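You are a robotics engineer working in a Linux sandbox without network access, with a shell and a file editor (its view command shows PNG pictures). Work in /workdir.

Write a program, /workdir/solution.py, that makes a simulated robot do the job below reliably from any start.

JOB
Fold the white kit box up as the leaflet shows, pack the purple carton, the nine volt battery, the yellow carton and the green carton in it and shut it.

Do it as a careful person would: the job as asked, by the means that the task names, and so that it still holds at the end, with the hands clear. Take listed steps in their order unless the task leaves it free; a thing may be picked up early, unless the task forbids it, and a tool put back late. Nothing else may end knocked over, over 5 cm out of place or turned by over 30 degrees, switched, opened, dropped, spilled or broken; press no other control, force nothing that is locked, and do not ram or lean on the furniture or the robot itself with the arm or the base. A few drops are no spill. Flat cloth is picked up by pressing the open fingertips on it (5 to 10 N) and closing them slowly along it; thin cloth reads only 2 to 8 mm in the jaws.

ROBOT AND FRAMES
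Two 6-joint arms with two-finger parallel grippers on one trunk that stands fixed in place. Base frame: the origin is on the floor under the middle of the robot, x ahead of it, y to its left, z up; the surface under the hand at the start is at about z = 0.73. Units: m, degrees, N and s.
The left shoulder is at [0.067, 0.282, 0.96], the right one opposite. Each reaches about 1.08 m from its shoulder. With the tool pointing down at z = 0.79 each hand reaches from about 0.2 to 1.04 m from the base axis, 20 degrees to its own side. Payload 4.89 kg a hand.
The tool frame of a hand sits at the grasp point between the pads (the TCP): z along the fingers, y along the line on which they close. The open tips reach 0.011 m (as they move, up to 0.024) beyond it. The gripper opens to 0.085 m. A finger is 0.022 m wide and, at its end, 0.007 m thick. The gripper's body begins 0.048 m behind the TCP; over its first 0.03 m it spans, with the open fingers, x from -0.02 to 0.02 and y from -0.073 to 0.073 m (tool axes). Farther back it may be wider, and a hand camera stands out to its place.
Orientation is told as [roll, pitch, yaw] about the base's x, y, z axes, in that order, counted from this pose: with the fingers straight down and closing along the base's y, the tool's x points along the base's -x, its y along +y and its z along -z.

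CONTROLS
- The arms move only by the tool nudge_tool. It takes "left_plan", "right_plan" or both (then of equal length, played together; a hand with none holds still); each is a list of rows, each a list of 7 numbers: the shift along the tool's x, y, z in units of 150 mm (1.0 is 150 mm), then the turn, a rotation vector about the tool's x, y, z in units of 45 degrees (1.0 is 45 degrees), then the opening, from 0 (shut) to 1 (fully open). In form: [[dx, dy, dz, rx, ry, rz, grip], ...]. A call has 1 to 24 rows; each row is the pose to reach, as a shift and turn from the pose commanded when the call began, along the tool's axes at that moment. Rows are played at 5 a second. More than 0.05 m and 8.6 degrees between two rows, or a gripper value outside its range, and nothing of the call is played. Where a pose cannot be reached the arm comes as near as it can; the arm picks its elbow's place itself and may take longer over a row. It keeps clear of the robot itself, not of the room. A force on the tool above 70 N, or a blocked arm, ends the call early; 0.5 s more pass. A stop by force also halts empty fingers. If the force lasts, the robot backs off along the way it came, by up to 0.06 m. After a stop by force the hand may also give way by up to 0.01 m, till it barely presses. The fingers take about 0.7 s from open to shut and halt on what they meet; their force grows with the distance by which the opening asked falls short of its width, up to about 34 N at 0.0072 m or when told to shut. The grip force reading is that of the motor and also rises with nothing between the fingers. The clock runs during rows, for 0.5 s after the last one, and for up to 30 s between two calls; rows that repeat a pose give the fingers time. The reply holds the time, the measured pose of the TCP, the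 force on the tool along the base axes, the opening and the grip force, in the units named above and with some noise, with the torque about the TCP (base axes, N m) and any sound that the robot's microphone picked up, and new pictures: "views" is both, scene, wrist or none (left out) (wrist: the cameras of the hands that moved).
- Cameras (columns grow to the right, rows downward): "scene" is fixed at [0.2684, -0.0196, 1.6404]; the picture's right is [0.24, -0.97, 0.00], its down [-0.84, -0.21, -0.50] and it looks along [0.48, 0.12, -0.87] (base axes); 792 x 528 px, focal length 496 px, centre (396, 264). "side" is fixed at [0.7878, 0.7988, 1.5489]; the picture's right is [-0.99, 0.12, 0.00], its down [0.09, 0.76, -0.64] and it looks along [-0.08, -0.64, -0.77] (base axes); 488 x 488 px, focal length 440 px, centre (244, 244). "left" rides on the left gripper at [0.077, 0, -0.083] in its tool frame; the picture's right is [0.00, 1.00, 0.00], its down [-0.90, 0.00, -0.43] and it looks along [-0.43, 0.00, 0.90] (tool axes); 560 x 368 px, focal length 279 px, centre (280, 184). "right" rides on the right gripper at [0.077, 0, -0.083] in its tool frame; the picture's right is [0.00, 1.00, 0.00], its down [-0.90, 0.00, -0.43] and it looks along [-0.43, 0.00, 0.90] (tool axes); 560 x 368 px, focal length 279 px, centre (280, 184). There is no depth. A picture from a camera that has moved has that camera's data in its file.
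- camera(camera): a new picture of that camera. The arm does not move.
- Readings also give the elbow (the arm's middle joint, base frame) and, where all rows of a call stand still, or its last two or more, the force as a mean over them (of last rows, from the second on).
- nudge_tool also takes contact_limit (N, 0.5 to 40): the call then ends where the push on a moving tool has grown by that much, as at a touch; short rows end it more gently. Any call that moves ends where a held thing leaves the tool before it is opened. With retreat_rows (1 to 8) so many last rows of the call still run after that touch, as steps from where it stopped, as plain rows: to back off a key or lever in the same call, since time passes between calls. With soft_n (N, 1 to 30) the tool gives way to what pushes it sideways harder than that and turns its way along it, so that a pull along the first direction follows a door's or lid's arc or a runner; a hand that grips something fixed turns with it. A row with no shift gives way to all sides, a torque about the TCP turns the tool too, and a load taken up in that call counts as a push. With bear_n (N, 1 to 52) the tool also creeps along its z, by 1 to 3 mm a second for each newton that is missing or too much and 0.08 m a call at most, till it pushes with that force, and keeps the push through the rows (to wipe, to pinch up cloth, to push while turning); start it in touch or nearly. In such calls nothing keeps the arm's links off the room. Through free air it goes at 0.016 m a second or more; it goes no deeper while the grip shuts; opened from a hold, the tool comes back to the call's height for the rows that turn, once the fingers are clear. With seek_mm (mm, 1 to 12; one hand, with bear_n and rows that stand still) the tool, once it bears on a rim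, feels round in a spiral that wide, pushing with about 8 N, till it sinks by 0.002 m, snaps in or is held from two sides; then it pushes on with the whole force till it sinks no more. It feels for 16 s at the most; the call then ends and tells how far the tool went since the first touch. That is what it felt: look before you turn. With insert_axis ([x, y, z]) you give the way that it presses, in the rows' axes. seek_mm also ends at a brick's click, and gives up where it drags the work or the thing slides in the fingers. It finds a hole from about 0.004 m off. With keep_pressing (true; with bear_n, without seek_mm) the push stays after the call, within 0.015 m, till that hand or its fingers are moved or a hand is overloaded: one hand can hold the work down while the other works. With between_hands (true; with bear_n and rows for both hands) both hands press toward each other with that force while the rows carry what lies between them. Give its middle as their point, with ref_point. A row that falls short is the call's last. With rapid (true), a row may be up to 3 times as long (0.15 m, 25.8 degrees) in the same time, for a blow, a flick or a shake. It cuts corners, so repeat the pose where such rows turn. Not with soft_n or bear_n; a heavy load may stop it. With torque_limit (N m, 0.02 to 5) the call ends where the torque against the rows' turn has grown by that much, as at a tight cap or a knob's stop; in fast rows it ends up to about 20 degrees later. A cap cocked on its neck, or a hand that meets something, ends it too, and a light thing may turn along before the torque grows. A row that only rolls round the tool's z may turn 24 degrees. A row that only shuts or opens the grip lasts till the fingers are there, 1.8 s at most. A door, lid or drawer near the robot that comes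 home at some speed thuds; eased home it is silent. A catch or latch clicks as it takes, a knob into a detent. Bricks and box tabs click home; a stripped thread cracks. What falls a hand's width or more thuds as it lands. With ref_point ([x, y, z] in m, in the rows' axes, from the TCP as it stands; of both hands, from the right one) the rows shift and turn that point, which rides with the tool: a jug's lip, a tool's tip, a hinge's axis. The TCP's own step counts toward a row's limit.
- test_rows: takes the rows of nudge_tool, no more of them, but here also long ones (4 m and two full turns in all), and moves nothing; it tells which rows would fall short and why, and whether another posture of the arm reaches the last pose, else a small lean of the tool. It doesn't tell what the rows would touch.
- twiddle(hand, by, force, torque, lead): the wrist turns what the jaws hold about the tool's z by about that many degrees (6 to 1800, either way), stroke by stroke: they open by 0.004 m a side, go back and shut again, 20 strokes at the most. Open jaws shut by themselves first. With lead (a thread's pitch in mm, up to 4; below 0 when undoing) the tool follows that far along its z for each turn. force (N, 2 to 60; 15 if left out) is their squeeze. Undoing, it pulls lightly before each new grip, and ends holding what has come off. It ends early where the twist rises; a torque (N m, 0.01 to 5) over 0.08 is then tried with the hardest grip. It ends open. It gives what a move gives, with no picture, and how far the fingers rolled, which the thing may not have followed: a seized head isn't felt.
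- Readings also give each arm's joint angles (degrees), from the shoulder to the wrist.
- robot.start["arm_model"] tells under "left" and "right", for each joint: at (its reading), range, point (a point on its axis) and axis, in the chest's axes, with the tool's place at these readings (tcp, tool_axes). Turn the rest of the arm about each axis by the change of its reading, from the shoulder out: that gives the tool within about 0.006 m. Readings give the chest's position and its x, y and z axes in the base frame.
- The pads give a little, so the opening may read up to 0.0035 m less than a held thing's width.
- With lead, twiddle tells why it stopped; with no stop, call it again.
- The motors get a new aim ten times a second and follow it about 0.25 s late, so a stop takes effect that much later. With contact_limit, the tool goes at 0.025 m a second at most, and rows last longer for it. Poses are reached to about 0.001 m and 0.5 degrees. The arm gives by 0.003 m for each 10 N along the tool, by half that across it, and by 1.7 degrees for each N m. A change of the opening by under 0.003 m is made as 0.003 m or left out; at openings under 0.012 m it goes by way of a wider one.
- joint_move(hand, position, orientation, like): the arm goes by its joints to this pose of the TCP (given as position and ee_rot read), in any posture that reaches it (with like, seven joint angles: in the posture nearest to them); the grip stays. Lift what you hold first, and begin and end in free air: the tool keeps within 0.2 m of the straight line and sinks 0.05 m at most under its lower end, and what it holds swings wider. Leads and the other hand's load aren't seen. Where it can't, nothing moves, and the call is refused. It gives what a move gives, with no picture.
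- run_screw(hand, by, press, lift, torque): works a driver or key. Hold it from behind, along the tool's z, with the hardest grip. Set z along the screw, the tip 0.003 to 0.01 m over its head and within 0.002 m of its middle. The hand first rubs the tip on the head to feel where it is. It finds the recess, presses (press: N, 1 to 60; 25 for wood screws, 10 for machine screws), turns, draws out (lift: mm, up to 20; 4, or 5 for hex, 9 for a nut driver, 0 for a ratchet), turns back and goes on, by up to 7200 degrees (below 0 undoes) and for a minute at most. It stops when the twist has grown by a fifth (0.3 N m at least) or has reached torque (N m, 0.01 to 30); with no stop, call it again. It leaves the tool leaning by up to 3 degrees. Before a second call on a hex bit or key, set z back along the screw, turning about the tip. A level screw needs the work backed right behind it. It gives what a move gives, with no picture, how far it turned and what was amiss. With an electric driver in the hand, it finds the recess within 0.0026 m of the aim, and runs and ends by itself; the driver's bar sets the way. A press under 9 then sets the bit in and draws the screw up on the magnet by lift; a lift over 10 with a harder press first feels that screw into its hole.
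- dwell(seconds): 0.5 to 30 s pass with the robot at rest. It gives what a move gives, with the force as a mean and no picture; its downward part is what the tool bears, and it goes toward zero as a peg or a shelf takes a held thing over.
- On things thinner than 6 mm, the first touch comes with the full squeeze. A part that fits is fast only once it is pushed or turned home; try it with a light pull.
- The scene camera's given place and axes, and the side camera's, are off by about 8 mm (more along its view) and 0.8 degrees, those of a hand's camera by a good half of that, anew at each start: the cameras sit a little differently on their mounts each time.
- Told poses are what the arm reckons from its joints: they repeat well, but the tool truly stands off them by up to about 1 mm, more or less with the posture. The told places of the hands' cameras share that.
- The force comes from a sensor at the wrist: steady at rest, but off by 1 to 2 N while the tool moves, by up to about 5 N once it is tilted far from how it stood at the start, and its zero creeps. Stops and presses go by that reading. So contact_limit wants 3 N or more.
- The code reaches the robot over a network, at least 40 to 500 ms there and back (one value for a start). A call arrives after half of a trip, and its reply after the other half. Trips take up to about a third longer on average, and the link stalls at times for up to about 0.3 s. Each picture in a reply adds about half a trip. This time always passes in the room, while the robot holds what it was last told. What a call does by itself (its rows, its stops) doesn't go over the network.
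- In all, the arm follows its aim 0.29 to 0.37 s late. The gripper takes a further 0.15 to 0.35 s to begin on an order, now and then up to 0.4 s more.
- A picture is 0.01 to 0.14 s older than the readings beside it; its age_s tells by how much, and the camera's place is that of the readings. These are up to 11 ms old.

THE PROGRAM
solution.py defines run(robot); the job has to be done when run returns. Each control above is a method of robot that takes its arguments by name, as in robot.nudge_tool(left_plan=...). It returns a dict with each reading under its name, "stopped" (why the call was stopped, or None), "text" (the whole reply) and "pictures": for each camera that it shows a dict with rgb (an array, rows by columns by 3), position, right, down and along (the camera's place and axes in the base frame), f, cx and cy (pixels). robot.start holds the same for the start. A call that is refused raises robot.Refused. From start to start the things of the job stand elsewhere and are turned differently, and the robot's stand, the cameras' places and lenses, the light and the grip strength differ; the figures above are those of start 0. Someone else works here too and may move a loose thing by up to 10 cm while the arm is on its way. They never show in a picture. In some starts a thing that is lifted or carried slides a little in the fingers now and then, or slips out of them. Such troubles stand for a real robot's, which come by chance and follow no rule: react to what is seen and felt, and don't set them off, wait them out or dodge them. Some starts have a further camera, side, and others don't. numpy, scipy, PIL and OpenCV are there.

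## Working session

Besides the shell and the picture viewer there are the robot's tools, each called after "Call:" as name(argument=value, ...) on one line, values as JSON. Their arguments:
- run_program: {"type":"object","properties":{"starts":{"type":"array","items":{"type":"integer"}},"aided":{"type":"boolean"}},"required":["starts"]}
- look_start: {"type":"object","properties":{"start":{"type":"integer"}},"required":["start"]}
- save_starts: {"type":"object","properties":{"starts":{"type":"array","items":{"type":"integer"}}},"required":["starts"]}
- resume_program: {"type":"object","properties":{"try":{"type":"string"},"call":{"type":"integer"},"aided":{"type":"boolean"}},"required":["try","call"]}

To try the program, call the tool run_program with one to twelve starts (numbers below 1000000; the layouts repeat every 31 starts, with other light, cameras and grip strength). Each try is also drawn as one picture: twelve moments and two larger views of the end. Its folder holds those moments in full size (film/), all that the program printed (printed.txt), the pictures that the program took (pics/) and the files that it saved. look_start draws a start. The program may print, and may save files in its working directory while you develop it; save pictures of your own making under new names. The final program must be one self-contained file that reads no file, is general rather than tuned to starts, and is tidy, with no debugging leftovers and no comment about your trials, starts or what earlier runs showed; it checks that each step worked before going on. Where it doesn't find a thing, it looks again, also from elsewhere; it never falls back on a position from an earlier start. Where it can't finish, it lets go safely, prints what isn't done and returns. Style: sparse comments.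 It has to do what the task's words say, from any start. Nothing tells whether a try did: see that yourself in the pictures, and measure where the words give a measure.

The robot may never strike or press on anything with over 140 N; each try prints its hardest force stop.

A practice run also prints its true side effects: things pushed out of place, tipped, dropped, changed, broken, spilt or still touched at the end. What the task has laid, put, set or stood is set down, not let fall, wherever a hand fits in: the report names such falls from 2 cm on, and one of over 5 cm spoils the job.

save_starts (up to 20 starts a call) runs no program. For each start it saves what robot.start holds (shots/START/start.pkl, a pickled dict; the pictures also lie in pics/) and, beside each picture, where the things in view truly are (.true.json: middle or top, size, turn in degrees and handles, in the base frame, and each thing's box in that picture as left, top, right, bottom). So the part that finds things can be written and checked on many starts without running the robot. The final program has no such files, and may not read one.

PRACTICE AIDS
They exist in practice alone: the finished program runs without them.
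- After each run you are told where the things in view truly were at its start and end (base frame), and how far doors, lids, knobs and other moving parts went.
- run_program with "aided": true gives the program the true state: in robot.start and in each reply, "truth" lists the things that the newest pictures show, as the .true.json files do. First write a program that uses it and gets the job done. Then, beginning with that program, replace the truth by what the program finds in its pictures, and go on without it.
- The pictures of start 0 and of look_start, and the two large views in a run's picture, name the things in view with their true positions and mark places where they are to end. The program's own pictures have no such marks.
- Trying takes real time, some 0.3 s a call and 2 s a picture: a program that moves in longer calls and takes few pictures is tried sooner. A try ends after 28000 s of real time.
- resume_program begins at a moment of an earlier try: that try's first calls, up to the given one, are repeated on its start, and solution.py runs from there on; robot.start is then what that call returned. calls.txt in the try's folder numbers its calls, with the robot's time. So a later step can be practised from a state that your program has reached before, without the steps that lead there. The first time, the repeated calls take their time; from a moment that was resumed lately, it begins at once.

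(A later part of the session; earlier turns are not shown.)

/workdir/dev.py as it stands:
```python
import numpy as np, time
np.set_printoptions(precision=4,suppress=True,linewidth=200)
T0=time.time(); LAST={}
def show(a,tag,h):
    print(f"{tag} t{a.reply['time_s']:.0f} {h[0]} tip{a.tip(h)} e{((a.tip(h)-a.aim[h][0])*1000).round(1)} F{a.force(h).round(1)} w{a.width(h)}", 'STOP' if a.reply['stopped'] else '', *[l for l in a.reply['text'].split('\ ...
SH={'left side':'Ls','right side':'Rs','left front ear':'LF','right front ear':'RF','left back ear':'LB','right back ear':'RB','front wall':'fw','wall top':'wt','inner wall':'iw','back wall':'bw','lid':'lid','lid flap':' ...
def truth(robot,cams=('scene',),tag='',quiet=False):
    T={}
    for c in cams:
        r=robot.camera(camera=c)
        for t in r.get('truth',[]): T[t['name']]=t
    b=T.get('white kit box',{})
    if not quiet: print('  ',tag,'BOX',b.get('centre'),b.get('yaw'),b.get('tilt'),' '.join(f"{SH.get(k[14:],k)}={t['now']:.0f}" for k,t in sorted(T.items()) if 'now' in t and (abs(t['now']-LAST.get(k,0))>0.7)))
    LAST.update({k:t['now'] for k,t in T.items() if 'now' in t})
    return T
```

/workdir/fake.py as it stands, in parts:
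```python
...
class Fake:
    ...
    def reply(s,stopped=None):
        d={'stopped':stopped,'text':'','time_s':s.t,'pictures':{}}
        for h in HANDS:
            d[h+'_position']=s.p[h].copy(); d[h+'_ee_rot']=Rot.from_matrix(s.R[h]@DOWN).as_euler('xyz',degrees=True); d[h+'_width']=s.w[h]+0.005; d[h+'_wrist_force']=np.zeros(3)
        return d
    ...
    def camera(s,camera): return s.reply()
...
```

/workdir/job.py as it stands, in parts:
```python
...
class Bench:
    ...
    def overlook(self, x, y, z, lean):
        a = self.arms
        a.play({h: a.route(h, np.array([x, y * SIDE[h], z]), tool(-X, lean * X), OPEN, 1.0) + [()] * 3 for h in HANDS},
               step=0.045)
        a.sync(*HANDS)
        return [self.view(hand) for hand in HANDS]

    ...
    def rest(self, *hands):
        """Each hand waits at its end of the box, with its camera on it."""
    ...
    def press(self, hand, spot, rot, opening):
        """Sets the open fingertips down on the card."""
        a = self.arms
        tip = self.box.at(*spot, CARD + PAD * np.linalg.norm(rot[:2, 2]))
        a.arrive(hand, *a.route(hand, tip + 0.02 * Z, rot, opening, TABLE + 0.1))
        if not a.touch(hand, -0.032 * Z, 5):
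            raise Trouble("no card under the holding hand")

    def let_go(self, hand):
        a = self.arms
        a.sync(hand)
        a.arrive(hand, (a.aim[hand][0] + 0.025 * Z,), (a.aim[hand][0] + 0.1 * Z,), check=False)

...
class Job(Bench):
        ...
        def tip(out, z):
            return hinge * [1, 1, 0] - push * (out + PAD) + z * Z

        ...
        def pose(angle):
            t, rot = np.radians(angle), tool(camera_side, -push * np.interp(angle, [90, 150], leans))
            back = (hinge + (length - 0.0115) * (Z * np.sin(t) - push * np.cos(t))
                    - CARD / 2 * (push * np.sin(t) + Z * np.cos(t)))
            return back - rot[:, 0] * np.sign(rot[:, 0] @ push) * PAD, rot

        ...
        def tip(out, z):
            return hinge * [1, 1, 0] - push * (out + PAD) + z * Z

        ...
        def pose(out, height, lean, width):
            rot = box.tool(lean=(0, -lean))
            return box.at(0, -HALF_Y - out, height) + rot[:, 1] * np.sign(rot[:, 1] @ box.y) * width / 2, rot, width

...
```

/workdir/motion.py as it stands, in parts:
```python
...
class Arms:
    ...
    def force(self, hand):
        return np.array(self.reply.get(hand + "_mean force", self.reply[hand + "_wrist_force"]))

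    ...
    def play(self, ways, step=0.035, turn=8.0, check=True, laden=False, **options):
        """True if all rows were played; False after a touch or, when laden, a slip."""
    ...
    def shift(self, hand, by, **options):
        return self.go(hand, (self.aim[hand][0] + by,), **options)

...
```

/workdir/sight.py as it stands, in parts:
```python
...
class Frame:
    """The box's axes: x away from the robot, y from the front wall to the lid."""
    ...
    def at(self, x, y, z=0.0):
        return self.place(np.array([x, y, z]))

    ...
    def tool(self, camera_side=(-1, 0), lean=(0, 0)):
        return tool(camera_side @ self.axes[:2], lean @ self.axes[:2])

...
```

```bash
cd /workdir; grep -E "preload|Trying" runs/041_start14/printed.txt | head -4; cat > solution.py <<'E'
import sys; sys.path.insert(0,'/workdir')
from job import *
np.set_printoptions(precision=1,suppress=True,linewidth=200)
def run(robot):
    j=Job(robot); a=j.arms
    def tb(h='left'):
        T={t['name']:t for t in robot.camera(camera=h)['truth']}
        if 'white kit box' not in T: T={t['name']:t for t in robot.camera(camera='scene')['truth']}
        t=T['white kit box']; j.box=Frame((*t['centre'][:2],t['yaw']+90)); return j.box
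    j.overlook(0.62,0.3,1.0,5); b=tb(); j.home=b; j.rest(*HANDS)
    sg=-1
    for n,step,w,side in ((8,0.008,0.06,(0,-1)),(4,0.008,0.06,(0,-1)),(18,0.008,0.06,(0,-1)),(8,0.002,0.06,(0,-1)),(8,0.025,0.06,(0,-1)),(8,0.008,0.0,(0,-1)),(8,0.008,0.06,(-1,0)),(-3,0.008,0.06,(-1,0))):
        j.press('right',(0,0),b.tool(side),w); t0=a.tip('right')
        if n>0: a.go('right',(),(),bear_n=n); o=dict(bear_n=n)
        else: a.shift('right',n*0.001*Z,settle=2); o={}
        b0=tb(); f0=a.force('right')
        a.shift('right',sg*0.045*X,step=step,**o); f1=a.reply['right_wrist_force']; b=tb()
        print(n,step,w,side,'tip',(a.tip('right')-t0)*1000,'box',(b.o-b0.o)[:2]*1000,b.pose[2]-b0.pose[2],f0,f1); sg=-sg
        j.let_go('right')
    for ang,n,step in ((12,8,0.008),(-12,4,0.008),(12,8,0.016),(-12,-3,0.008)):
        spots={'right':(0,-0.02),'left':(0,0.22)}
        for h in HANDS: j.press(h,spots[h],b.tool((0,SIDE[h])),0.06)
        o=dict(bear_n=n) if n>0 else {}
        if n>0: a.play({h:[(),()] for h in HANDS},**o)
        else: a.play({h:[(a.aim[h][0]+n*0.001*Z,),(),()] for h in HANDS})
        b0=tb('scene'); R=Rotation.from_rotvec(np.radians(ang)*Z).as_matrix(); c=b0.at(0,0.1); f0=[a.force(h) for h in HANDS]
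        a.play({h:[(c+R@(a.aim[h][0]-c),R@a.aim[h][1]),()] for h in HANDS},step=step,**o)
        for h in HANDS: j.let_go(h)
        b=tb(); print('two',ang,n,step,(b.at(0,0.1)-c)[:2]*1000,b.pose[2]-b0.pose[2],*f0)
E
```

```text
  preload out41.4 edge47.0
  preload out43.9 edge46.2
  preload out40.1 edge46.5
Trying to fold the front: the inner wall did not latch.
```

Call:
run_program(starts=[14], aided=true)

```text
start 14: the program ran to its end; ended at 179 s after 104 calls; force stops 0; side effects: none; picture: runs/042_start14/film.png
truly, at the start (base frame, m): white kit box middle [0.783, -0.067, 0.731], turned 0.0 degrees; purple carton middle [0.755, 0.301, 0.738], turned 124.0 degrees; white kit box inside top [0.783, -0.065, 0.733], turned 0.0 degrees; nine volt battery middle [0.935, 0.329, 0.739], turned -139.0 degrees; yellow carton middle [0.729, -0.305, 0.74], turned 39.0 degrees; green carton middle [0.946, -0.368, 0.739], turned 58.0 degrees; white kit box left lid wing middle [0.683, 0.143, 0.731], turned to 0.0 degrees (shut 90.0, open 0.0); white kit box lid flap middle [0.784, 0.235, 0.731], turned to 0.0 degrees (shut 90.0, open 0.0); white kit box lid middle [0.783, 0.139, 0.731], turned to 0.0 degrees (shut 90.0, open 0.0); white kit box left back ear middle [0.673, 0.039, 0.731], turned to 0.0 degrees (shut 90.0, open 0.0); white kit box inner wall middle [0.783, -0.227, 0.731], turned to 0.0 degrees (shut 90.0, open 0.0); white kit box wall top middle [0.783, -0.2, 0.731], turned to -0.0 degrees (shut 90.0, open 0.0); white kit box back wall middle [0.783, 0.039, 0.731], turned to -0.0 degrees (shut 90.0, open 0.0); white kit box left front ear middle [0.672, -0.174, 0.731], turned to -0.0 degrees (shut 90.0, open 0.0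); white kit box front wall middle [0.783, -0.173, 0.731], turned to -0.0 degrees (shut 90.0, open 0.0); white kit box right lid wing middle [0.884, 0.142, 0.731], turned to 0.0 degrees (shut 90.0, open 0.0)
truly, at the end (base frame, m): white kit box middle [0.782, -0.064, 0.732], turned -1.0 degrees; purple carton middle [0.755, 0.301, 0.738], turned 124.0 degrees; white kit box inside top [0.782, -0.062, 0.733], turned -1.0 degrees; nine volt battery middle [0.935, 0.329, 0.739], turned -139.0 degrees; yellow carton middle [0.729, -0.305, 0.74], turned 39.0 degrees; green carton middle [0.946, -0.368, 0.739], turned 58.0 degrees; white kit box lid middle [0.785, 0.142, 0.731], turned to 0.0 degrees (shut 90.0, open 0.0); white kit box right lid wing middle [0.885, 0.144, 0.732], turned to 0.1 degrees (shut 90.0, open 0.0); white kit box lid flap middle [0.786, 0.238, 0.732], turned to 0.0 degrees (shut 90.0, open 0.0); white kit box front wall middle [0.781, -0.17, 0.732], turned to 0.0 degrees (shut 90.0, open 0.0); white kit box left side middle [0.671, -0.063, 0.732], turned to 0.1 degrees (shut 90.0, open 0.0); white kit box back wall middle [0.783, 0.042, 0.732], turned to -0.0 degrees (shut 90.0, open 0.0); white kit box wall top middle [0.78, -0.197, 0.732], turned to -0.0 degrees (shut 90.0, open 0.0); white kit box left lid wing middle [0.684, 0.147, 0.732], turned to 0.1 degrees (shut 90.0, open 0.0); white kit box right side middle [0.893, -0.066, 0.732], turned to 0.1 degrees (shut 90.0, open 0.0); white kit box left front ear middle [0.67, -0.17, 0.732], turned to 0.0 degrees (shut 90.0, open 0.0)
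truly, parts that move: white kit box left lid wing turns from 90 (shut) to 0 (open) degrees: 0 at the start, 0 to 0.1 on the way, 0.1 at the end; white kit box lid flap turns from 90 (shut) to 0 (open) degrees: 0 at the start, 0 to 0 on the way, 0 at the end; white kit box lid turns from 90 (shut) to 0 (open) degrees: 0 at the start, 0 to 0 on the way, 0 at the end; white kit box left back ear turns from 90 (shut) to 0 (open) degrees: 0 at the start, 0 to 0.1 on the way, 0.1 at the end; white kit box inner wall turns from 90 (shut) to 0 (open) degrees: 0 at the start, 0 to 0 on the way, -0 at the end; white kit box wall top turns from 90 (shut) to 0 (open) degrees: -0 at the start, -0 to -0 on the way, -0 at the end; white kit box back wall turns from 90 (shut) to 0 (open) degrees: -0 at the start, -0 to -0 on the way, -0 at the end; white kit box left front ear turns from 90 (shut) to 0 (open) degrees: -0 at the start, -0 to -0 on the way, 0 at the end
8 0.008 0.06 (0, -1) tip [-42.7  -0.2  -0.6] box [-29.   0.] -2.0 [-0.7 -0.9  5.8] [1.9, -0.4, 9.1]
4 0.008 0.06 (0, -1) tip [43.9  0.3 -0.3] box [20.  1.] 1.0 [-0.1 -0.5  3. ] [-2.1, -0.7, 4.6]
18 0.008 0.06 (0, -1) tip [-39.6   0.3  -1.5] box [-32.   0.] -1.0 [-1.4 -1.9 10.9] [7.7, -1.0, 18.4]
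8 0.002 0.06 (0, -1) tip [44.2  1.1 -0.5] box [35.  2.] 0.0 [-0.8 -0.7  5.8] [-3.1, 0.1, 7.8]
8 0.025 0.06 (0, -1) tip [-43.4  -0.4  -0.5] box [-25.   0.] -1.0 [-1.3 -0.9  6.7] [2.1, -0.6, 7.3]
8 0.008 0.0 (0, -1) tip [43.9  0.8 -0.3] box [33.  0.] 1.0 [-1.4 -1.   6.3] [-3.1, -0.1, 7.2]
8 0.008 0.06 (-1, 0) tip [-42.8   0.   -0.3] box [-38.   1.] -1.0 [-2.  -0.3  6.7] [3.6, -0.1, 8.4]
-3 0.008 0.06 (-1, 0) tip [44.2  0.8 -0.5] box [36.  0.] 1.0 [-1.5 -0.5  5.7] [-3.1, -0.2, 6.4]
two 12 8 0.008 [-0.7 -0.1] 5.0 [-1.3  0.7  6.6] [-0.5 -0.5  7. ]
two -12 4 0.008 [2.  0.1] -4.0 [-0.5  0.3  3.2] [-0.5 -0.4  3.6]
two 12 8 0.016 [ 0.  -0.1] 4.0 [-1.1  0.9  6.6] [-0.6 -0.7  6.1]
two -12 -3 0.008 [1.  0.1] -4.0 [-0.7  0.6  5.1] [-0.6 -0.5  5.1]
```

```bash
cd /workdir && ls && wc -l motion.py sight.py job.py drive.py && cat motion.py
```

```text
__pycache__
clear.py
dev.py
drive.py
dry.py
fake.py
fold.py
job.py
kin.py
lib0.py
mont.py
motion.py
pics
runs
shots
sight.py
solution.py
start0
t_sight.py
t_table.py
topv.py
vw.py
  170 motion.py
  328 sight.py
  639 job.py
   62 drive.py
 1199 total
import re

import numpy as np
from scipy.spatial.transform import Rotation

X, Y, Z = np.eye(3)
DOWN = np.diag([-1.0, 1.0, -1.0])
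HANDS = ("left", "right")
SIDE = {"left": 1.0, "right": -1.0}
OTHER = {"left": "right", "right": "left"}
OPEN = 0.085
PAD = 0.011  # half a finger's width


class Trouble(Exception):
    pass


def unit(v):
    v = np.asarray(v, float)
    return v / np.linalg.norm(v)


def heading(degrees):
    a = np.radians(degrees)
    return np.array([np.cos(a), np.sin(a), 0.0])


def bearing(v):
    return np.degrees(np.arctan2(v[1], v[0]))


def wrap(degrees, period=360.0):
    return (degrees + period / 2) % period - period / 2


def tool(camera_side=-X, lean=(0.0, 0.0, 0.0)):
    """Fingers down, the wrist tipped toward `lean` by its length in degrees."""
    x = unit(camera_side)
    upright = np.column_stack([x, np.cross(-Z, x), -Z])
    return Rotation.from_rotvec(np.radians(np.cross(Z, lean))).as_matrix() @ upright


def tip_reach(width):
    """How far the fingertips stand beyond the TCP at this opening."""
    return 0.011 + 0.914 * (np.sqrt(0.0571 ** 2 - (width / 2 - 0.0049) ** 2) - 0.043)


def reach_margin(hand, tip, rot):
    """By how much the arm could stretch further than this pose needs."""
    side, z = SIDE[hand], rot[:, 2]
    wrist = tip - 0.266 * z - [0.06, 0.42 * side, 0.96]
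    radial = np.sqrt(max(wrist[0] ** 2 + wrist[1] ** 2 - 0.134 ** 2, 1e-6))
    ahead = heading(bearing(wrist) + side * np.degrees(np.arctan2(0.134, radial)))
    joint = wrist - 0.0997 * unit(np.cross(z, np.cross(Z, ahead)))
    return 0.8165 - np.hypot(joint @ ahead, joint[2])


def within_reach(hand, tip, rot):
    while reach_margin(hand, tip, rot) < 0.01:
        tip = tip + 0.005 * unit([0.06, 0.42 * SIDE[hand], tip[2]] - tip)
    return tip


class Arms:
    """Moves the hands through waypoints (fingertip, orientation, opening) given in the base frame."""

    def __init__(self, robot):
        self.robot, self.reply = robot, robot.start
        self.aim = {h: [None, None, float(np.clip(self.width(h), 0, OPEN))] for h in HANDS}
        self.sync(*HANDS)

    def rot(self, hand):
        return Rotation.from_euler("xyz", self.reply[hand + "_ee_rot"], degrees=True).as_matrix() @ DOWN

    def tcp(self, hand):
        return np.array(self.reply[hand + "_position"])

    def tip(self, hand):
        return self.tcp(hand) + tip_reach(self.aim[hand][2]) * self.rot(hand)[:, 2]

    def width(self, hand):
        return self.reply[hand + "_width"]

    def force(self, hand):
        return np.array(self.reply.get(hand + "_mean force", self.reply[hand + "_wrist_force"]))

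    def sync(self, *hands):
        for hand in hands:
            self.aim[hand][:2] = self.tip(hand), self.rot(hand)

    def _rows(self, ways, step, turn):
        rows, now = {h: [] for h in ways}, {h: self.aim[h] for h in ways}
        for i in range(max(map(len, ways.values()))):
            goal, spin, count = {}, {}, 1
            for h, way in ways.items():
                point = tuple(way[i]) if i < len(way) else ()
                goal[h] = [old if new is None else new for old, new in zip(now[h], point + (None,) * 3)]
                spin[h] = Rotation.from_matrix(now[h][1].T @ goal[h][1]).as_rotvec()
                count = max(count, np.linalg.norm(goal[h][0] - now[h][0]) / step,
                            np.degrees(np.linalg.norm(spin[h])) / turn)
            count = int(np.ceil(count - 1e-6))
            for h in ways:
                (p0, r0, w0), (p1, _, w1) = now[h], goal[h]
                rows[h] += [[p0 + (p1 - p0) * f, r0 @ Rotation.from_rotvec(spin[h] * f).as_matrix(), w0 + (w1 - w0) * f]
                            for f in np.arange(1, count + 1) / count]
            now = goal
        return rows

    def _plan(self, hand, rows):
        p0, r0, w0 = self.aim[hand]
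        start = p0 - tip_reach(w0) * r0[:, 2]
        return [[*map(float, r0.T @ (p - tip_reach(w) * r[:, 2] - start) / 0.15),
                 *map(float, np.degrees(Rotation.from_matrix(r0.T @ r).as_rotvec()) / 45),
                 float(np.clip(w / OPEN, 0, 1))] for p, r, w in rows]

    def play(self, ways, step=0.035, turn=8.0, check=True, laden=False, **options):
        """True if all rows were played; False after a touch or, when laden, a slip."""
        rows = self._rows(ways, step, turn)
        for first in range(0, max(map(len, rows.values())), 24):
            part = {h: r[first:first + 24] for h, r in rows.items()}
            try:
                self.reply = self.robot.nudge_tool(**{h + "_plan": self._plan(h, r) for h, r in part.items()}, **options)
            except self.robot.Refused as refusal:
                raise Trouble(f"a move was refused: {refusal}")
            for h in part:
                self.aim[h] = list(part[h][-1])
            if self.reply["stopped"]:
                self.sync(*HANDS)
                slipped, row = "left the tool" in self.reply["text"], re.search(r"in row (\d+)", self.reply["text"])
                if slipped and row and not laden:
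                    rest = {h: r[min(first + int(row[1]), len(r)) - 1:] for h, r in rows.items()}
                    return self.play(rest, step, turn, check, **options)
                if slipped or "contact_limit" in options:
                    return False
                raise Trouble(f"a move was stopped: {self.reply['stopped']}")
            for h in part if check and "bear_n" not in options else ():
                if np.linalg.norm(self.tip(h) - self.aim[h][0]) > 0.012 + 0.0004 * np.linalg.norm(self.force(h)):
                    self.sync(*part)
                    raise Trouble(f"the {h} hand fell short of its aim")
        return True

    def arrive(self, hand, *way, **options):
        """Ends at rest in free air, where the reading is the pose commanded."""
        played = self.go(hand, *way, settle=3, **options)
        self.sync(hand)
        return played

    def go(self, hand, *way, settle=0, **options):
        return self.play({hand: list(way) + [()] * settle}, **options)

    def shift(self, hand, by, **options):
        return self.go(hand, (self.aim[hand][0] + by,), **options)

    def grip(self, hand, width, **options):
        """Sets the opening with the wrist at rest."""
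        tip, rot, before = self.aim[hand]
        return self.go(hand, (tip + (tip_reach(width) - tip_reach(before)) * rot[:, 2], rot, width), settle=2, **options)

    def touch(self, hand, by, limit=3):
        return not self.shift(hand, by, step=0.002, contact_limit=limit)

    def route(self, hand, tip, rot, width, height):
        """Up, across with the yaw passing through zero, and down."""
        p0, r0, _ = self.aim[hand]
        high0, high1 = (within_reach(hand, np.append(p[:2], max(p[2], height)), r) for p, r in ((p0, r0), (tip, rot)))
        way = [(high0,)] if height > p0[2] + 0.001 else []
        if abs(bearing(-r0[:, 0]) - bearing(-rot[:, 0])) > 150:
            way.append(((high0 + high1) / 2, DOWN))
        return way + [(high1, rot, width), (tip,)]
```

```bash
cd /workdir && cat sight.py
```

```text
import cv2
from scipy.optimize import least_squares, minimize
from motion import *

TABLE, CARD = 0.73, 0.003
HALF_X, HALF_Y = 0.0864, 0.0817
WALL, EAR_Y = 0.048, 0.0783
SIDE_LENGTH, WING_LENGTH, FRONT_LENGTH = 0.0486, 0.040, 0.102
WING_X, LID_Y, FLAP_Y = 0.082, 0.1295, 0.2825

# One half of each panel's free outline, front to back, in the box's axes.
OUTLINE = {
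    "front": [(0, -0.1825), (0.031, -0.1825), (0.032, -0.1855), (0.064, -0.1855), (0.065, -0.1825), (0.081, -0.1825),
              (0.0835, -0.14)],
    "side": [(0.09, -0.1385), (0.1228, -0.1385), (0.1328, -0.1175), (0.1328, -0.08), (0.1348, -0.079), (0.1348, 0.079),
             (0.1328, 0.08), (0.1328, 0.1135), (0.123, 0.1338), (0.09, 0.1338)],
    "wing": [(0.088, 0.1365), (0.1025, 0.146), (0.1223, 0.178), (0.1223, 0.2605), (0.086, 0.2752)],
    "flap": [(0.0775, 0.284), (0.066, 0.3226), (0, 0.3226)],
}
FEET = {"near side": [(-0.0879, 0.075), (-0.0879, -0.075)], "front": [(-0.08, -0.0832), (0.08, -0.0832)]}
HALF = np.vstack(list(OUTLINE.values()))
BLANK = np.vstack([HALF, HALF[::-1] * [-1, 1]])
FINGER = np.array([(140, 220), (202, 220), (202, 290), (165, 368), (0, 368), (0, 292), (70, 290)])


class Frame:
    """The box's axes: x away from the robot, y from the front wall to the lid."""

    def __init__(self, pose):
        self.pose = np.array(pose, float)
        self.o, self.y = np.array([pose[0], pose[1], TABLE]), heading(pose[2])
        self.front, self.back = HANDS[::-1] if self.y[1] > 0 else HANDS
        self.x = np.cross(self.y, Z) * SIDE[self.back]
        self.axes = np.array([self.x, self.y, Z])

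    def at(self, x, y, z=0.0):
        return self.place(np.array([x, y, z]))

    def place(self, points):
        return self.o + points @ self.axes[:np.shape(points)[-1]]

    def local(self, points):
        return (points - self.o) @ self.axes.T

    def tool(self, camera_side=(-1, 0), lean=(0, 0)):
        return tool(camera_side @ self.axes[:2], lean @ self.axes[:2])

    def moved(self, x, y):
        return Frame((*self.at(x, y)[:2], self.pose[2]))


class Lens:
    """What has been learnt about one wrist camera: how it sits on its mount and what white looks like."""

    def __init__(self):
        self.mount, self.white = np.zeros(6), None


class View:
    def __init__(self, picture, lens, opening=OPEN):
        self.lens, self.rgb = lens, cv2.GaussianBlur(np.asarray(picture["rgb"], np.float32), (0, 0), 0.7)
        self.told = np.array(picture["position"])
        self.axes = np.column_stack([picture[k] for k in ("right", "down", "along")])
        self.f, self.centre = picture["f"], np.array([picture["cx"], picture["cy"]]) - 0.5
        self.clear = np.zeros(self.rgb.shape[:2], np.float32)
        self.clear[2:-6, 2:-2] = 1
        finger = FINGER + np.outer(FINGER[:, 0] > 150, [int((OPEN - opening) * 1150), 0])
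        cv2.fillPoly(self.clear, [finger, finger * [-1, 1] + [self.rgb.shape[1], 0]], 0)
        if lens.white is None:
            blue = self.rgb[..., 2]
            lens.white = np.median(self.rgb[blue >= np.percentile(blue, 94)], axis=0)

    def project(self, points):
        mount = self.lens.mount
        p = ((points - self.told) @ self.axes - mount[:3]) @ Rotation.from_rotvec(mount[3:]).as_matrix()
        return self.centre + self.f * p[..., :2] / np.maximum(p[..., 2:], 1e-3)

    def ground(self, pixel, height):
        mount = self.lens.mount
        eye = self.told + self.axes @ mount[:3]
        ray = self.axes @ Rotation.from_rotvec(mount[3:]).apply(np.append((pixel - self.centre) / self.f, 1))
        return eye + ray * (height - eye[2]) / ray[2]

    def sample(self, pixels):
        """Colours as parts of white, and whether they are in sight."""
        at = pixels.astype(np.float32).reshape(len(pixels), -1, 2)
        colour, seen = (cv2.remap(image, at, None, cv2.INTER_LINEAR) for image in (self.rgb, self.clear))
        return colour.reshape(*pixels.shape[:-1], 3) / self.lens.white, seen.reshape(pixels.shape[:-1]) > 0.99

    def colours(self, points):
        return self.sample(self.project(points))


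CELL = 0.004
GRID = np.stack([*np.meshgrid(np.arange(0.3, 1.3, CELL), np.arange(-0.8, 0.8, CELL), indexing="ij"),
                 np.full((250, 400), TABLE)], axis=-1)


def cells(points):
    """Column and row in GRID."""
    return np.round((points[..., :2] - GRID[0, 0, :2]) / CELL).astype(np.int32)[..., ::-1]


def mosaic(views, measure):
    """The mean of a measure of colour over the views that show each cell, and how many do."""
    shots = [view.colours(GRID) for view in views]
    count = sum(seen.astype(int) for _, seen in shots)
    return (sum(measure(colour) * seen for colour, seen in shots) / np.maximum(count, 1)).astype(np.float32), count


def cardness(colour):
    return np.clip((colour[..., 2] / np.maximum(colour[..., 0], 0.55) - 0.72) * 6, -1, 1)


def edge_points(lines, spacing=0.005):
    """Points along lines that have the card on their left, with the way out from it."""
    points, outward = [], []
    for line in lines:
        for p, q in zip(line[:-1], line[1:]):
            count = int((np.linalg.norm(q - p) - 0.004) / spacing) + 1
            points += [(p + q) / 2 + (k - (count - 1) / 2) * spacing * unit(q - p) for k in range(count)]
            outward += [np.cross(unit(q - p), Z)] * count
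    return np.array(points), np.array(outward)


def box_edges(folded=()):
    """The outline of what still lies flat, and the feet of the walls that face the robot and the front."""
    lines = []
    for name, line in OUTLINE.items():
        line = np.column_stack([line, np.full(len(line), CARD)])
        for half, points in ("far", line), ("near", line[::-1] * [-1, 1, 1]):
            if name not in folded and f"{half} {name}" not in folded:
                lines.append(points)
    lines += [np.column_stack([line, [CARD / 2] * 2]) for name, line in FEET.items() if name in folded]
    if "near wing" in folded and "back" not in folded:
        lines.append(np.array([(-WING_X - CARD / 2, y, CARD / 2) for y in (0.27, 0.14)]))
    return edge_points(lines)


def spot_box(views, edges, near=None):
    """A rough pose of the box, anywhere or not far from `near`, and how well it matches."""
    card, _ = mosaic(views, cardness)
    points, outward = edges
    floor = np.mgrid[-0.07:0.07:0.01, -0.07:0.07:0.01, 0:1].reshape(3, -1).T
    bands = [np.vstack([points + way * step * outward for step in (0.004, 0.008, 0.012)]) for way in (-1, 1)]
    allowed = near is None or np.linalg.norm(GRID - near.o, axis=-1) < 0.16
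    best, half = (-1.0, None), 92
    for yaw in np.arange(1, 360, 2) if near is None else near.pose[2] + np.arange(-40, 41, 2):
        shape = np.zeros((2 * half + 1,) * 2, np.float32)
        for part, weight in (bands[0], 0.3), (floor, 0.2), (bands[1], -0.5):
            index = np.round(Frame((0, 0, yaw)).place(part)[:, :2] / CELL).astype(int) + half
            np.add.at(shape, tuple(index.T), weight / len(part))
        score = cv2.filter2D(card, -1, shape, borderType=cv2.BORDER_CONSTANT) * allowed
        i = np.unravel_index(score.argmax(), score.shape)
        if score[i] > best[0]:
            best = score[i], (*GRID[i][:2], yaw)
    return Frame(best[1]), best[0]


def match_edges(view, points, outward, reach):
    """Where the white ends near each point: the pixels, the normals, which were found and which are in sight."""
    pixels = view.project(points)
    along = view.project(points + 0.001 * np.cross(Z, outward)) - pixels
    normal = along[:, ::-1] * [1, -1] / (np.linalg.norm(along, axis=1, keepdims=True) + 1e-9)
    normal *= np.sign(np.sum(normal * (view.project(points + 0.001 * outward) - pixels), axis=1, keepdims=True))
    steps = np.arange(-reach - 2, reach + 2.1, 0.5)
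    colour, seen = view.sample(pixels[:, None] + steps[:, None] * normal[:, None])
    blue = colour[..., 2]
    drop = blue[:, :-4] - blue[:, 4:]
    rows, i = np.arange(len(points)), drop[:, 1:-1].argmax(axis=1) + 1
    before, peak, after = drop[rows, i - 1], drop[rows, i], drop[rows, i + 1]
    offset = steps[i + 2] + 0.25 * np.clip((before - after) / np.minimum(before - 2 * peak + after, -1e-6), -1, 1)
    inside = colour[rows, np.maximum(i - 2, 0)]
    hidden = (points[:, 2] < TABLE + 0.9 * CARD) & (np.sum((view.told - points) * outward, axis=1) < 0.02)
    in_sight = seen.all(axis=1) & ~hidden
    found = in_sight & (peak > 0.15 * inside[:, 2]) & (cardness(inside) > 0) & (peak >= np.maximum(before, after))
    return pixels + offset[:, None] * normal, normal, found, in_sight


def fit_box(views, box, edges, lenses=(), reaches=(12, 8, 4, 2)):
    """Refines the box's pose, and the mounts of `lenses`; also gives the share of the edges in sight that agree."""
    points, outward = edges
    spread = np.tile([0.003] * 3 + [0.006] * 3, len(lenses))
    state = np.concatenate([box.pose] + [lens.mount for lens in lenses])

    def apply(state):
        for lens, mount in zip(lenses, state[3:].reshape(-1, 6)):
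            lens.mount = mount
        return Frame(state[:3])

    def misses(state):
        placed = apply(state).place(points)
        return np.concatenate([np.sum((view.project(placed) - pixels) * normal, axis=1)[found]
                               for view, (pixels, normal, found, _) in zip(views, matches)])

    for reach in reaches:
        frame = apply(state)
        matches = [match_edges(view, frame.place(points), outward @ frame.axes, reach) for view in views]
        state = least_squares(lambda s: np.concatenate([misses(s), 0.3 * (s[:3] - box.pose) / [0.01, 0.01, 3], s[3:] / spread]),
                              state, loss="soft_l1", f_scale=reach / 6, x_scale=np.append([0.002, 0.002, 0.5], spread)).x
    return apply(state), np.sum(np.abs(misses(state)) < 1) / max(sum(match[3].sum() for match in matches), 40)


def is_shut(view, box):
    """A lid that stands up would hide the top edges of the far and the back wall."""
    for line in [(0.0879, -0.07), (0.0879, 0.07)], [(0.07, 0.0832), (-0.07, 0.0832)]:
        points, outward = edge_points([np.column_stack([line, [0.051] * 2])])
        if match_edges(view, box.place(points), outward @ box.axes, 4)[2].mean() < 0.6:
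            return False
    return True


def fill(points, grow=0.0):
    """The cells inside a polygon, grown by so many metres."""
    mask = cv2.fillPoly(np.zeros(GRID.shape[:2], np.uint8), [cells(points)], 1)
    return distance_to(mask) <= grow


def distance_to(mask):
    return cv2.distanceTransform(np.uint8(mask == 0), cv2.DIST_L2, 5) * CELL


def chroma(colour):
    logs = np.log(colour + 0.02)
    return logs[..., ::2] - logs[..., 1:2]


def balance(views, box):
    """Takes each camera's white from the blank."""
    points = GRID[fill(box.place(0.8 * BLANK))]
    for lens in {view.lens for view in views}:
        shots = [view.colours(points) for view in views if view.lens is lens]
        lens.white = lens.white * np.percentile(np.vstack([colour[seen] for colour, seen in shots]), 60, axis=0)


class Table:
    """The table's near edge, its right end, the bare wood and the leaflet."""

    def __init__(self, views, box):
        blank = fill(box.place(BLANK), 0.008)
        shots = [view.colours(GRID[fill(box.place(BLANK), 0.05) & ~blank]) for view in views]
        around = np.vstack([colour[seen] for colour, seen in shots])
        self.wood = np.median(around[(around[:, 0] > 1.3 * around[:, 2]) & (around[:, 0] > 0.4)], axis=0)
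        share, count = mosaic(views, self.woodness)
        signs, middle = np.where((count > 0) & ~blank, 2 * share - 1, 0), box.at(0, 0.07)
        self.inward, self.edge = self._border(signs, middle, np.arange(-60, 60, 0.5), 0.34)
        self.along, self.end = self._border(signs, middle, [bearing(self.inward) + 90], 0.7)
        self.top = self.inside(GRID) > 0
        self.bare = self.top & ((share > 0.3) | blank)
        grey, _ = mosaic(views, lambda colour: np.linalg.norm(chroma(colour), axis=-1) < 0.2)
        paper = cv2.morphologyEx(np.uint8(self.top & ~self.bare & (grey > 0.4)), cv2.MORPH_OPEN, np.ones((17, 17)))
        for _ in range(8):
            paper = cv2.dilate(paper, np.ones((3, 3))) & ~self.bare
        self.leaflet = distance_to(paper)

    def inside(self, points):
        return np.minimum(points @ self.inward - self.edge, points @ self.along - self.end)

    def woodness(self, colour):
        tint = np.linalg.norm(chroma(colour) - chroma(self.wood), axis=-1)
        return np.clip((0.27 - tint) / 0.1, 0, 1) * np.clip((colour[..., 0] / self.wood[0] - 0.45) / 0.2, 0, 1)

    @staticmethod
    def _border(signs, middle, angles, farthest):
        """The straight line behind which the wood begins: its inward normal and its offset."""
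        points, values, best = GRID[signs != 0] - middle, signs[signs != 0], (-np.inf,)
        for angle in angles:
            profile, bins = np.histogram(points @ heading(angle), np.arange(-farthest, 0, 0.002), weights=values)
            score = np.convolve(profile, np.repeat([1, -1], 12), "valid")
            best = max(best, (score.max(), angle, bins[score.argmax() + 12]))
        return heading(best[1]), middle @ heading(best[1]) + best[2]


def lookup(chart, points):
    column, row = np.moveaxis(np.clip(cells(points), 0, np.array(chart.shape[::-1]) - 1), -1, 0)
    return chart[row, column]


CORNERS = np.array([(x, y, z) for z in (0, 1) for x, y in ((0.5, 0.5), (-0.5, 0.5), (-0.5, -0.5), (0.5, -0.5))])


class Item:
    def __init__(self, name, size, hues, saturation):
        self.name, self.size, self.hues, self.saturation = name, np.array(size), hues, saturation
        self.pose, self.lift = None, 0.0

    @property
    def foot(self):
        return np.array([self.pose[0], self.pose[1], TABLE])

    def corners(self, pose=None, lift=0.0):
        x, y, yaw = self.pose if pose is None else pose
        return [x, y, TABLE + lift] + (CORNERS * self.size) @ np.array([heading(yaw), heading(yaw + 90), Z])

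    def sightings(self, view, lift=0.0, whole=True):
        """Poses at which the item would fill a patch of its colour, with how well it does."""
        hsv = cv2.cvtColor(np.float32(view.rgb / view.lens.white), cv2.COLOR_RGB2HSV)
        mask = cv2.inRange(hsv, (self.hues[0], self.saturation, 0.08), (self.hues[1], 1, 9))
        mask = cv2.morphologyEx(cv2.medianBlur(mask, 3), cv2.MORPH_CLOSE, np.ones((5, 5)))
        shaded = cv2.inRange(hsv, (0, 0, 0), (360, 1, 0.27)) & np.uint8(255 * view.clear)
        for _ in range(int(0.011 * view.f / (view.told[2] - TABLE - lift))):
            mask |= cv2.dilate(mask, np.ones((3, 3))) & shaded
        for contour in cv2.findContours(mask, cv2.RETR_EXTERNAL, cv2.CHAIN_APPROX_SIMPLE)[0]:
            patch = np.float32(cv2.convexHull(contour)[:, 0])
            area = cv2.contourArea(patch)
            if area < 100 or whole and not view.sample(patch + 2 * np.sign(patch - patch.mean(axis=0)))[1].all():
                continue

            def overlap(pose):
                shape = cv2.convexHull(np.float32(view.project(self.corners(pose, lift))))
                common = cv2.intersectConvexConvex(shape, patch)[0]
                return common / (area + cv2.contourArea(shape) - common)

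            middle = view.ground((patch.min(axis=0) + patch.max(axis=0)) / 2, TABLE + lift + self.size[2] / 2)
            guesses = sorted((np.append(middle[:2], yaw) for yaw in range(0, 180, 10)), key=overlap)
            if overlap(guesses[-1]) > 0.5:
                for guess in guesses[-1], guesses[-1] + [0, 0, 90]:
                    simplex = guess + np.vstack([np.zeros(3), np.diag([0.003, 0.003, 6])])
                    fit = minimize(lambda pose: -overlap(pose), guess, method="Nelder-Mead",
                                   options={"initial_simplex": simplex, "maxfev": 90})
                    yield -fit.fun, fit.x


def make_items():
    return [Item("purple carton", (0.060, 0.053, 0.017), (225, 280), 0.18),
            Item("nine volt battery", (0.049, 0.026, 0.018), (175, 210), 0.25),
            Item("yellow carton", (0.062, 0.036, 0.020), (40, 58), 0.45),
            Item("green carton", (0.066, 0.044, 0.018), (120, 165), 0.2)]
```

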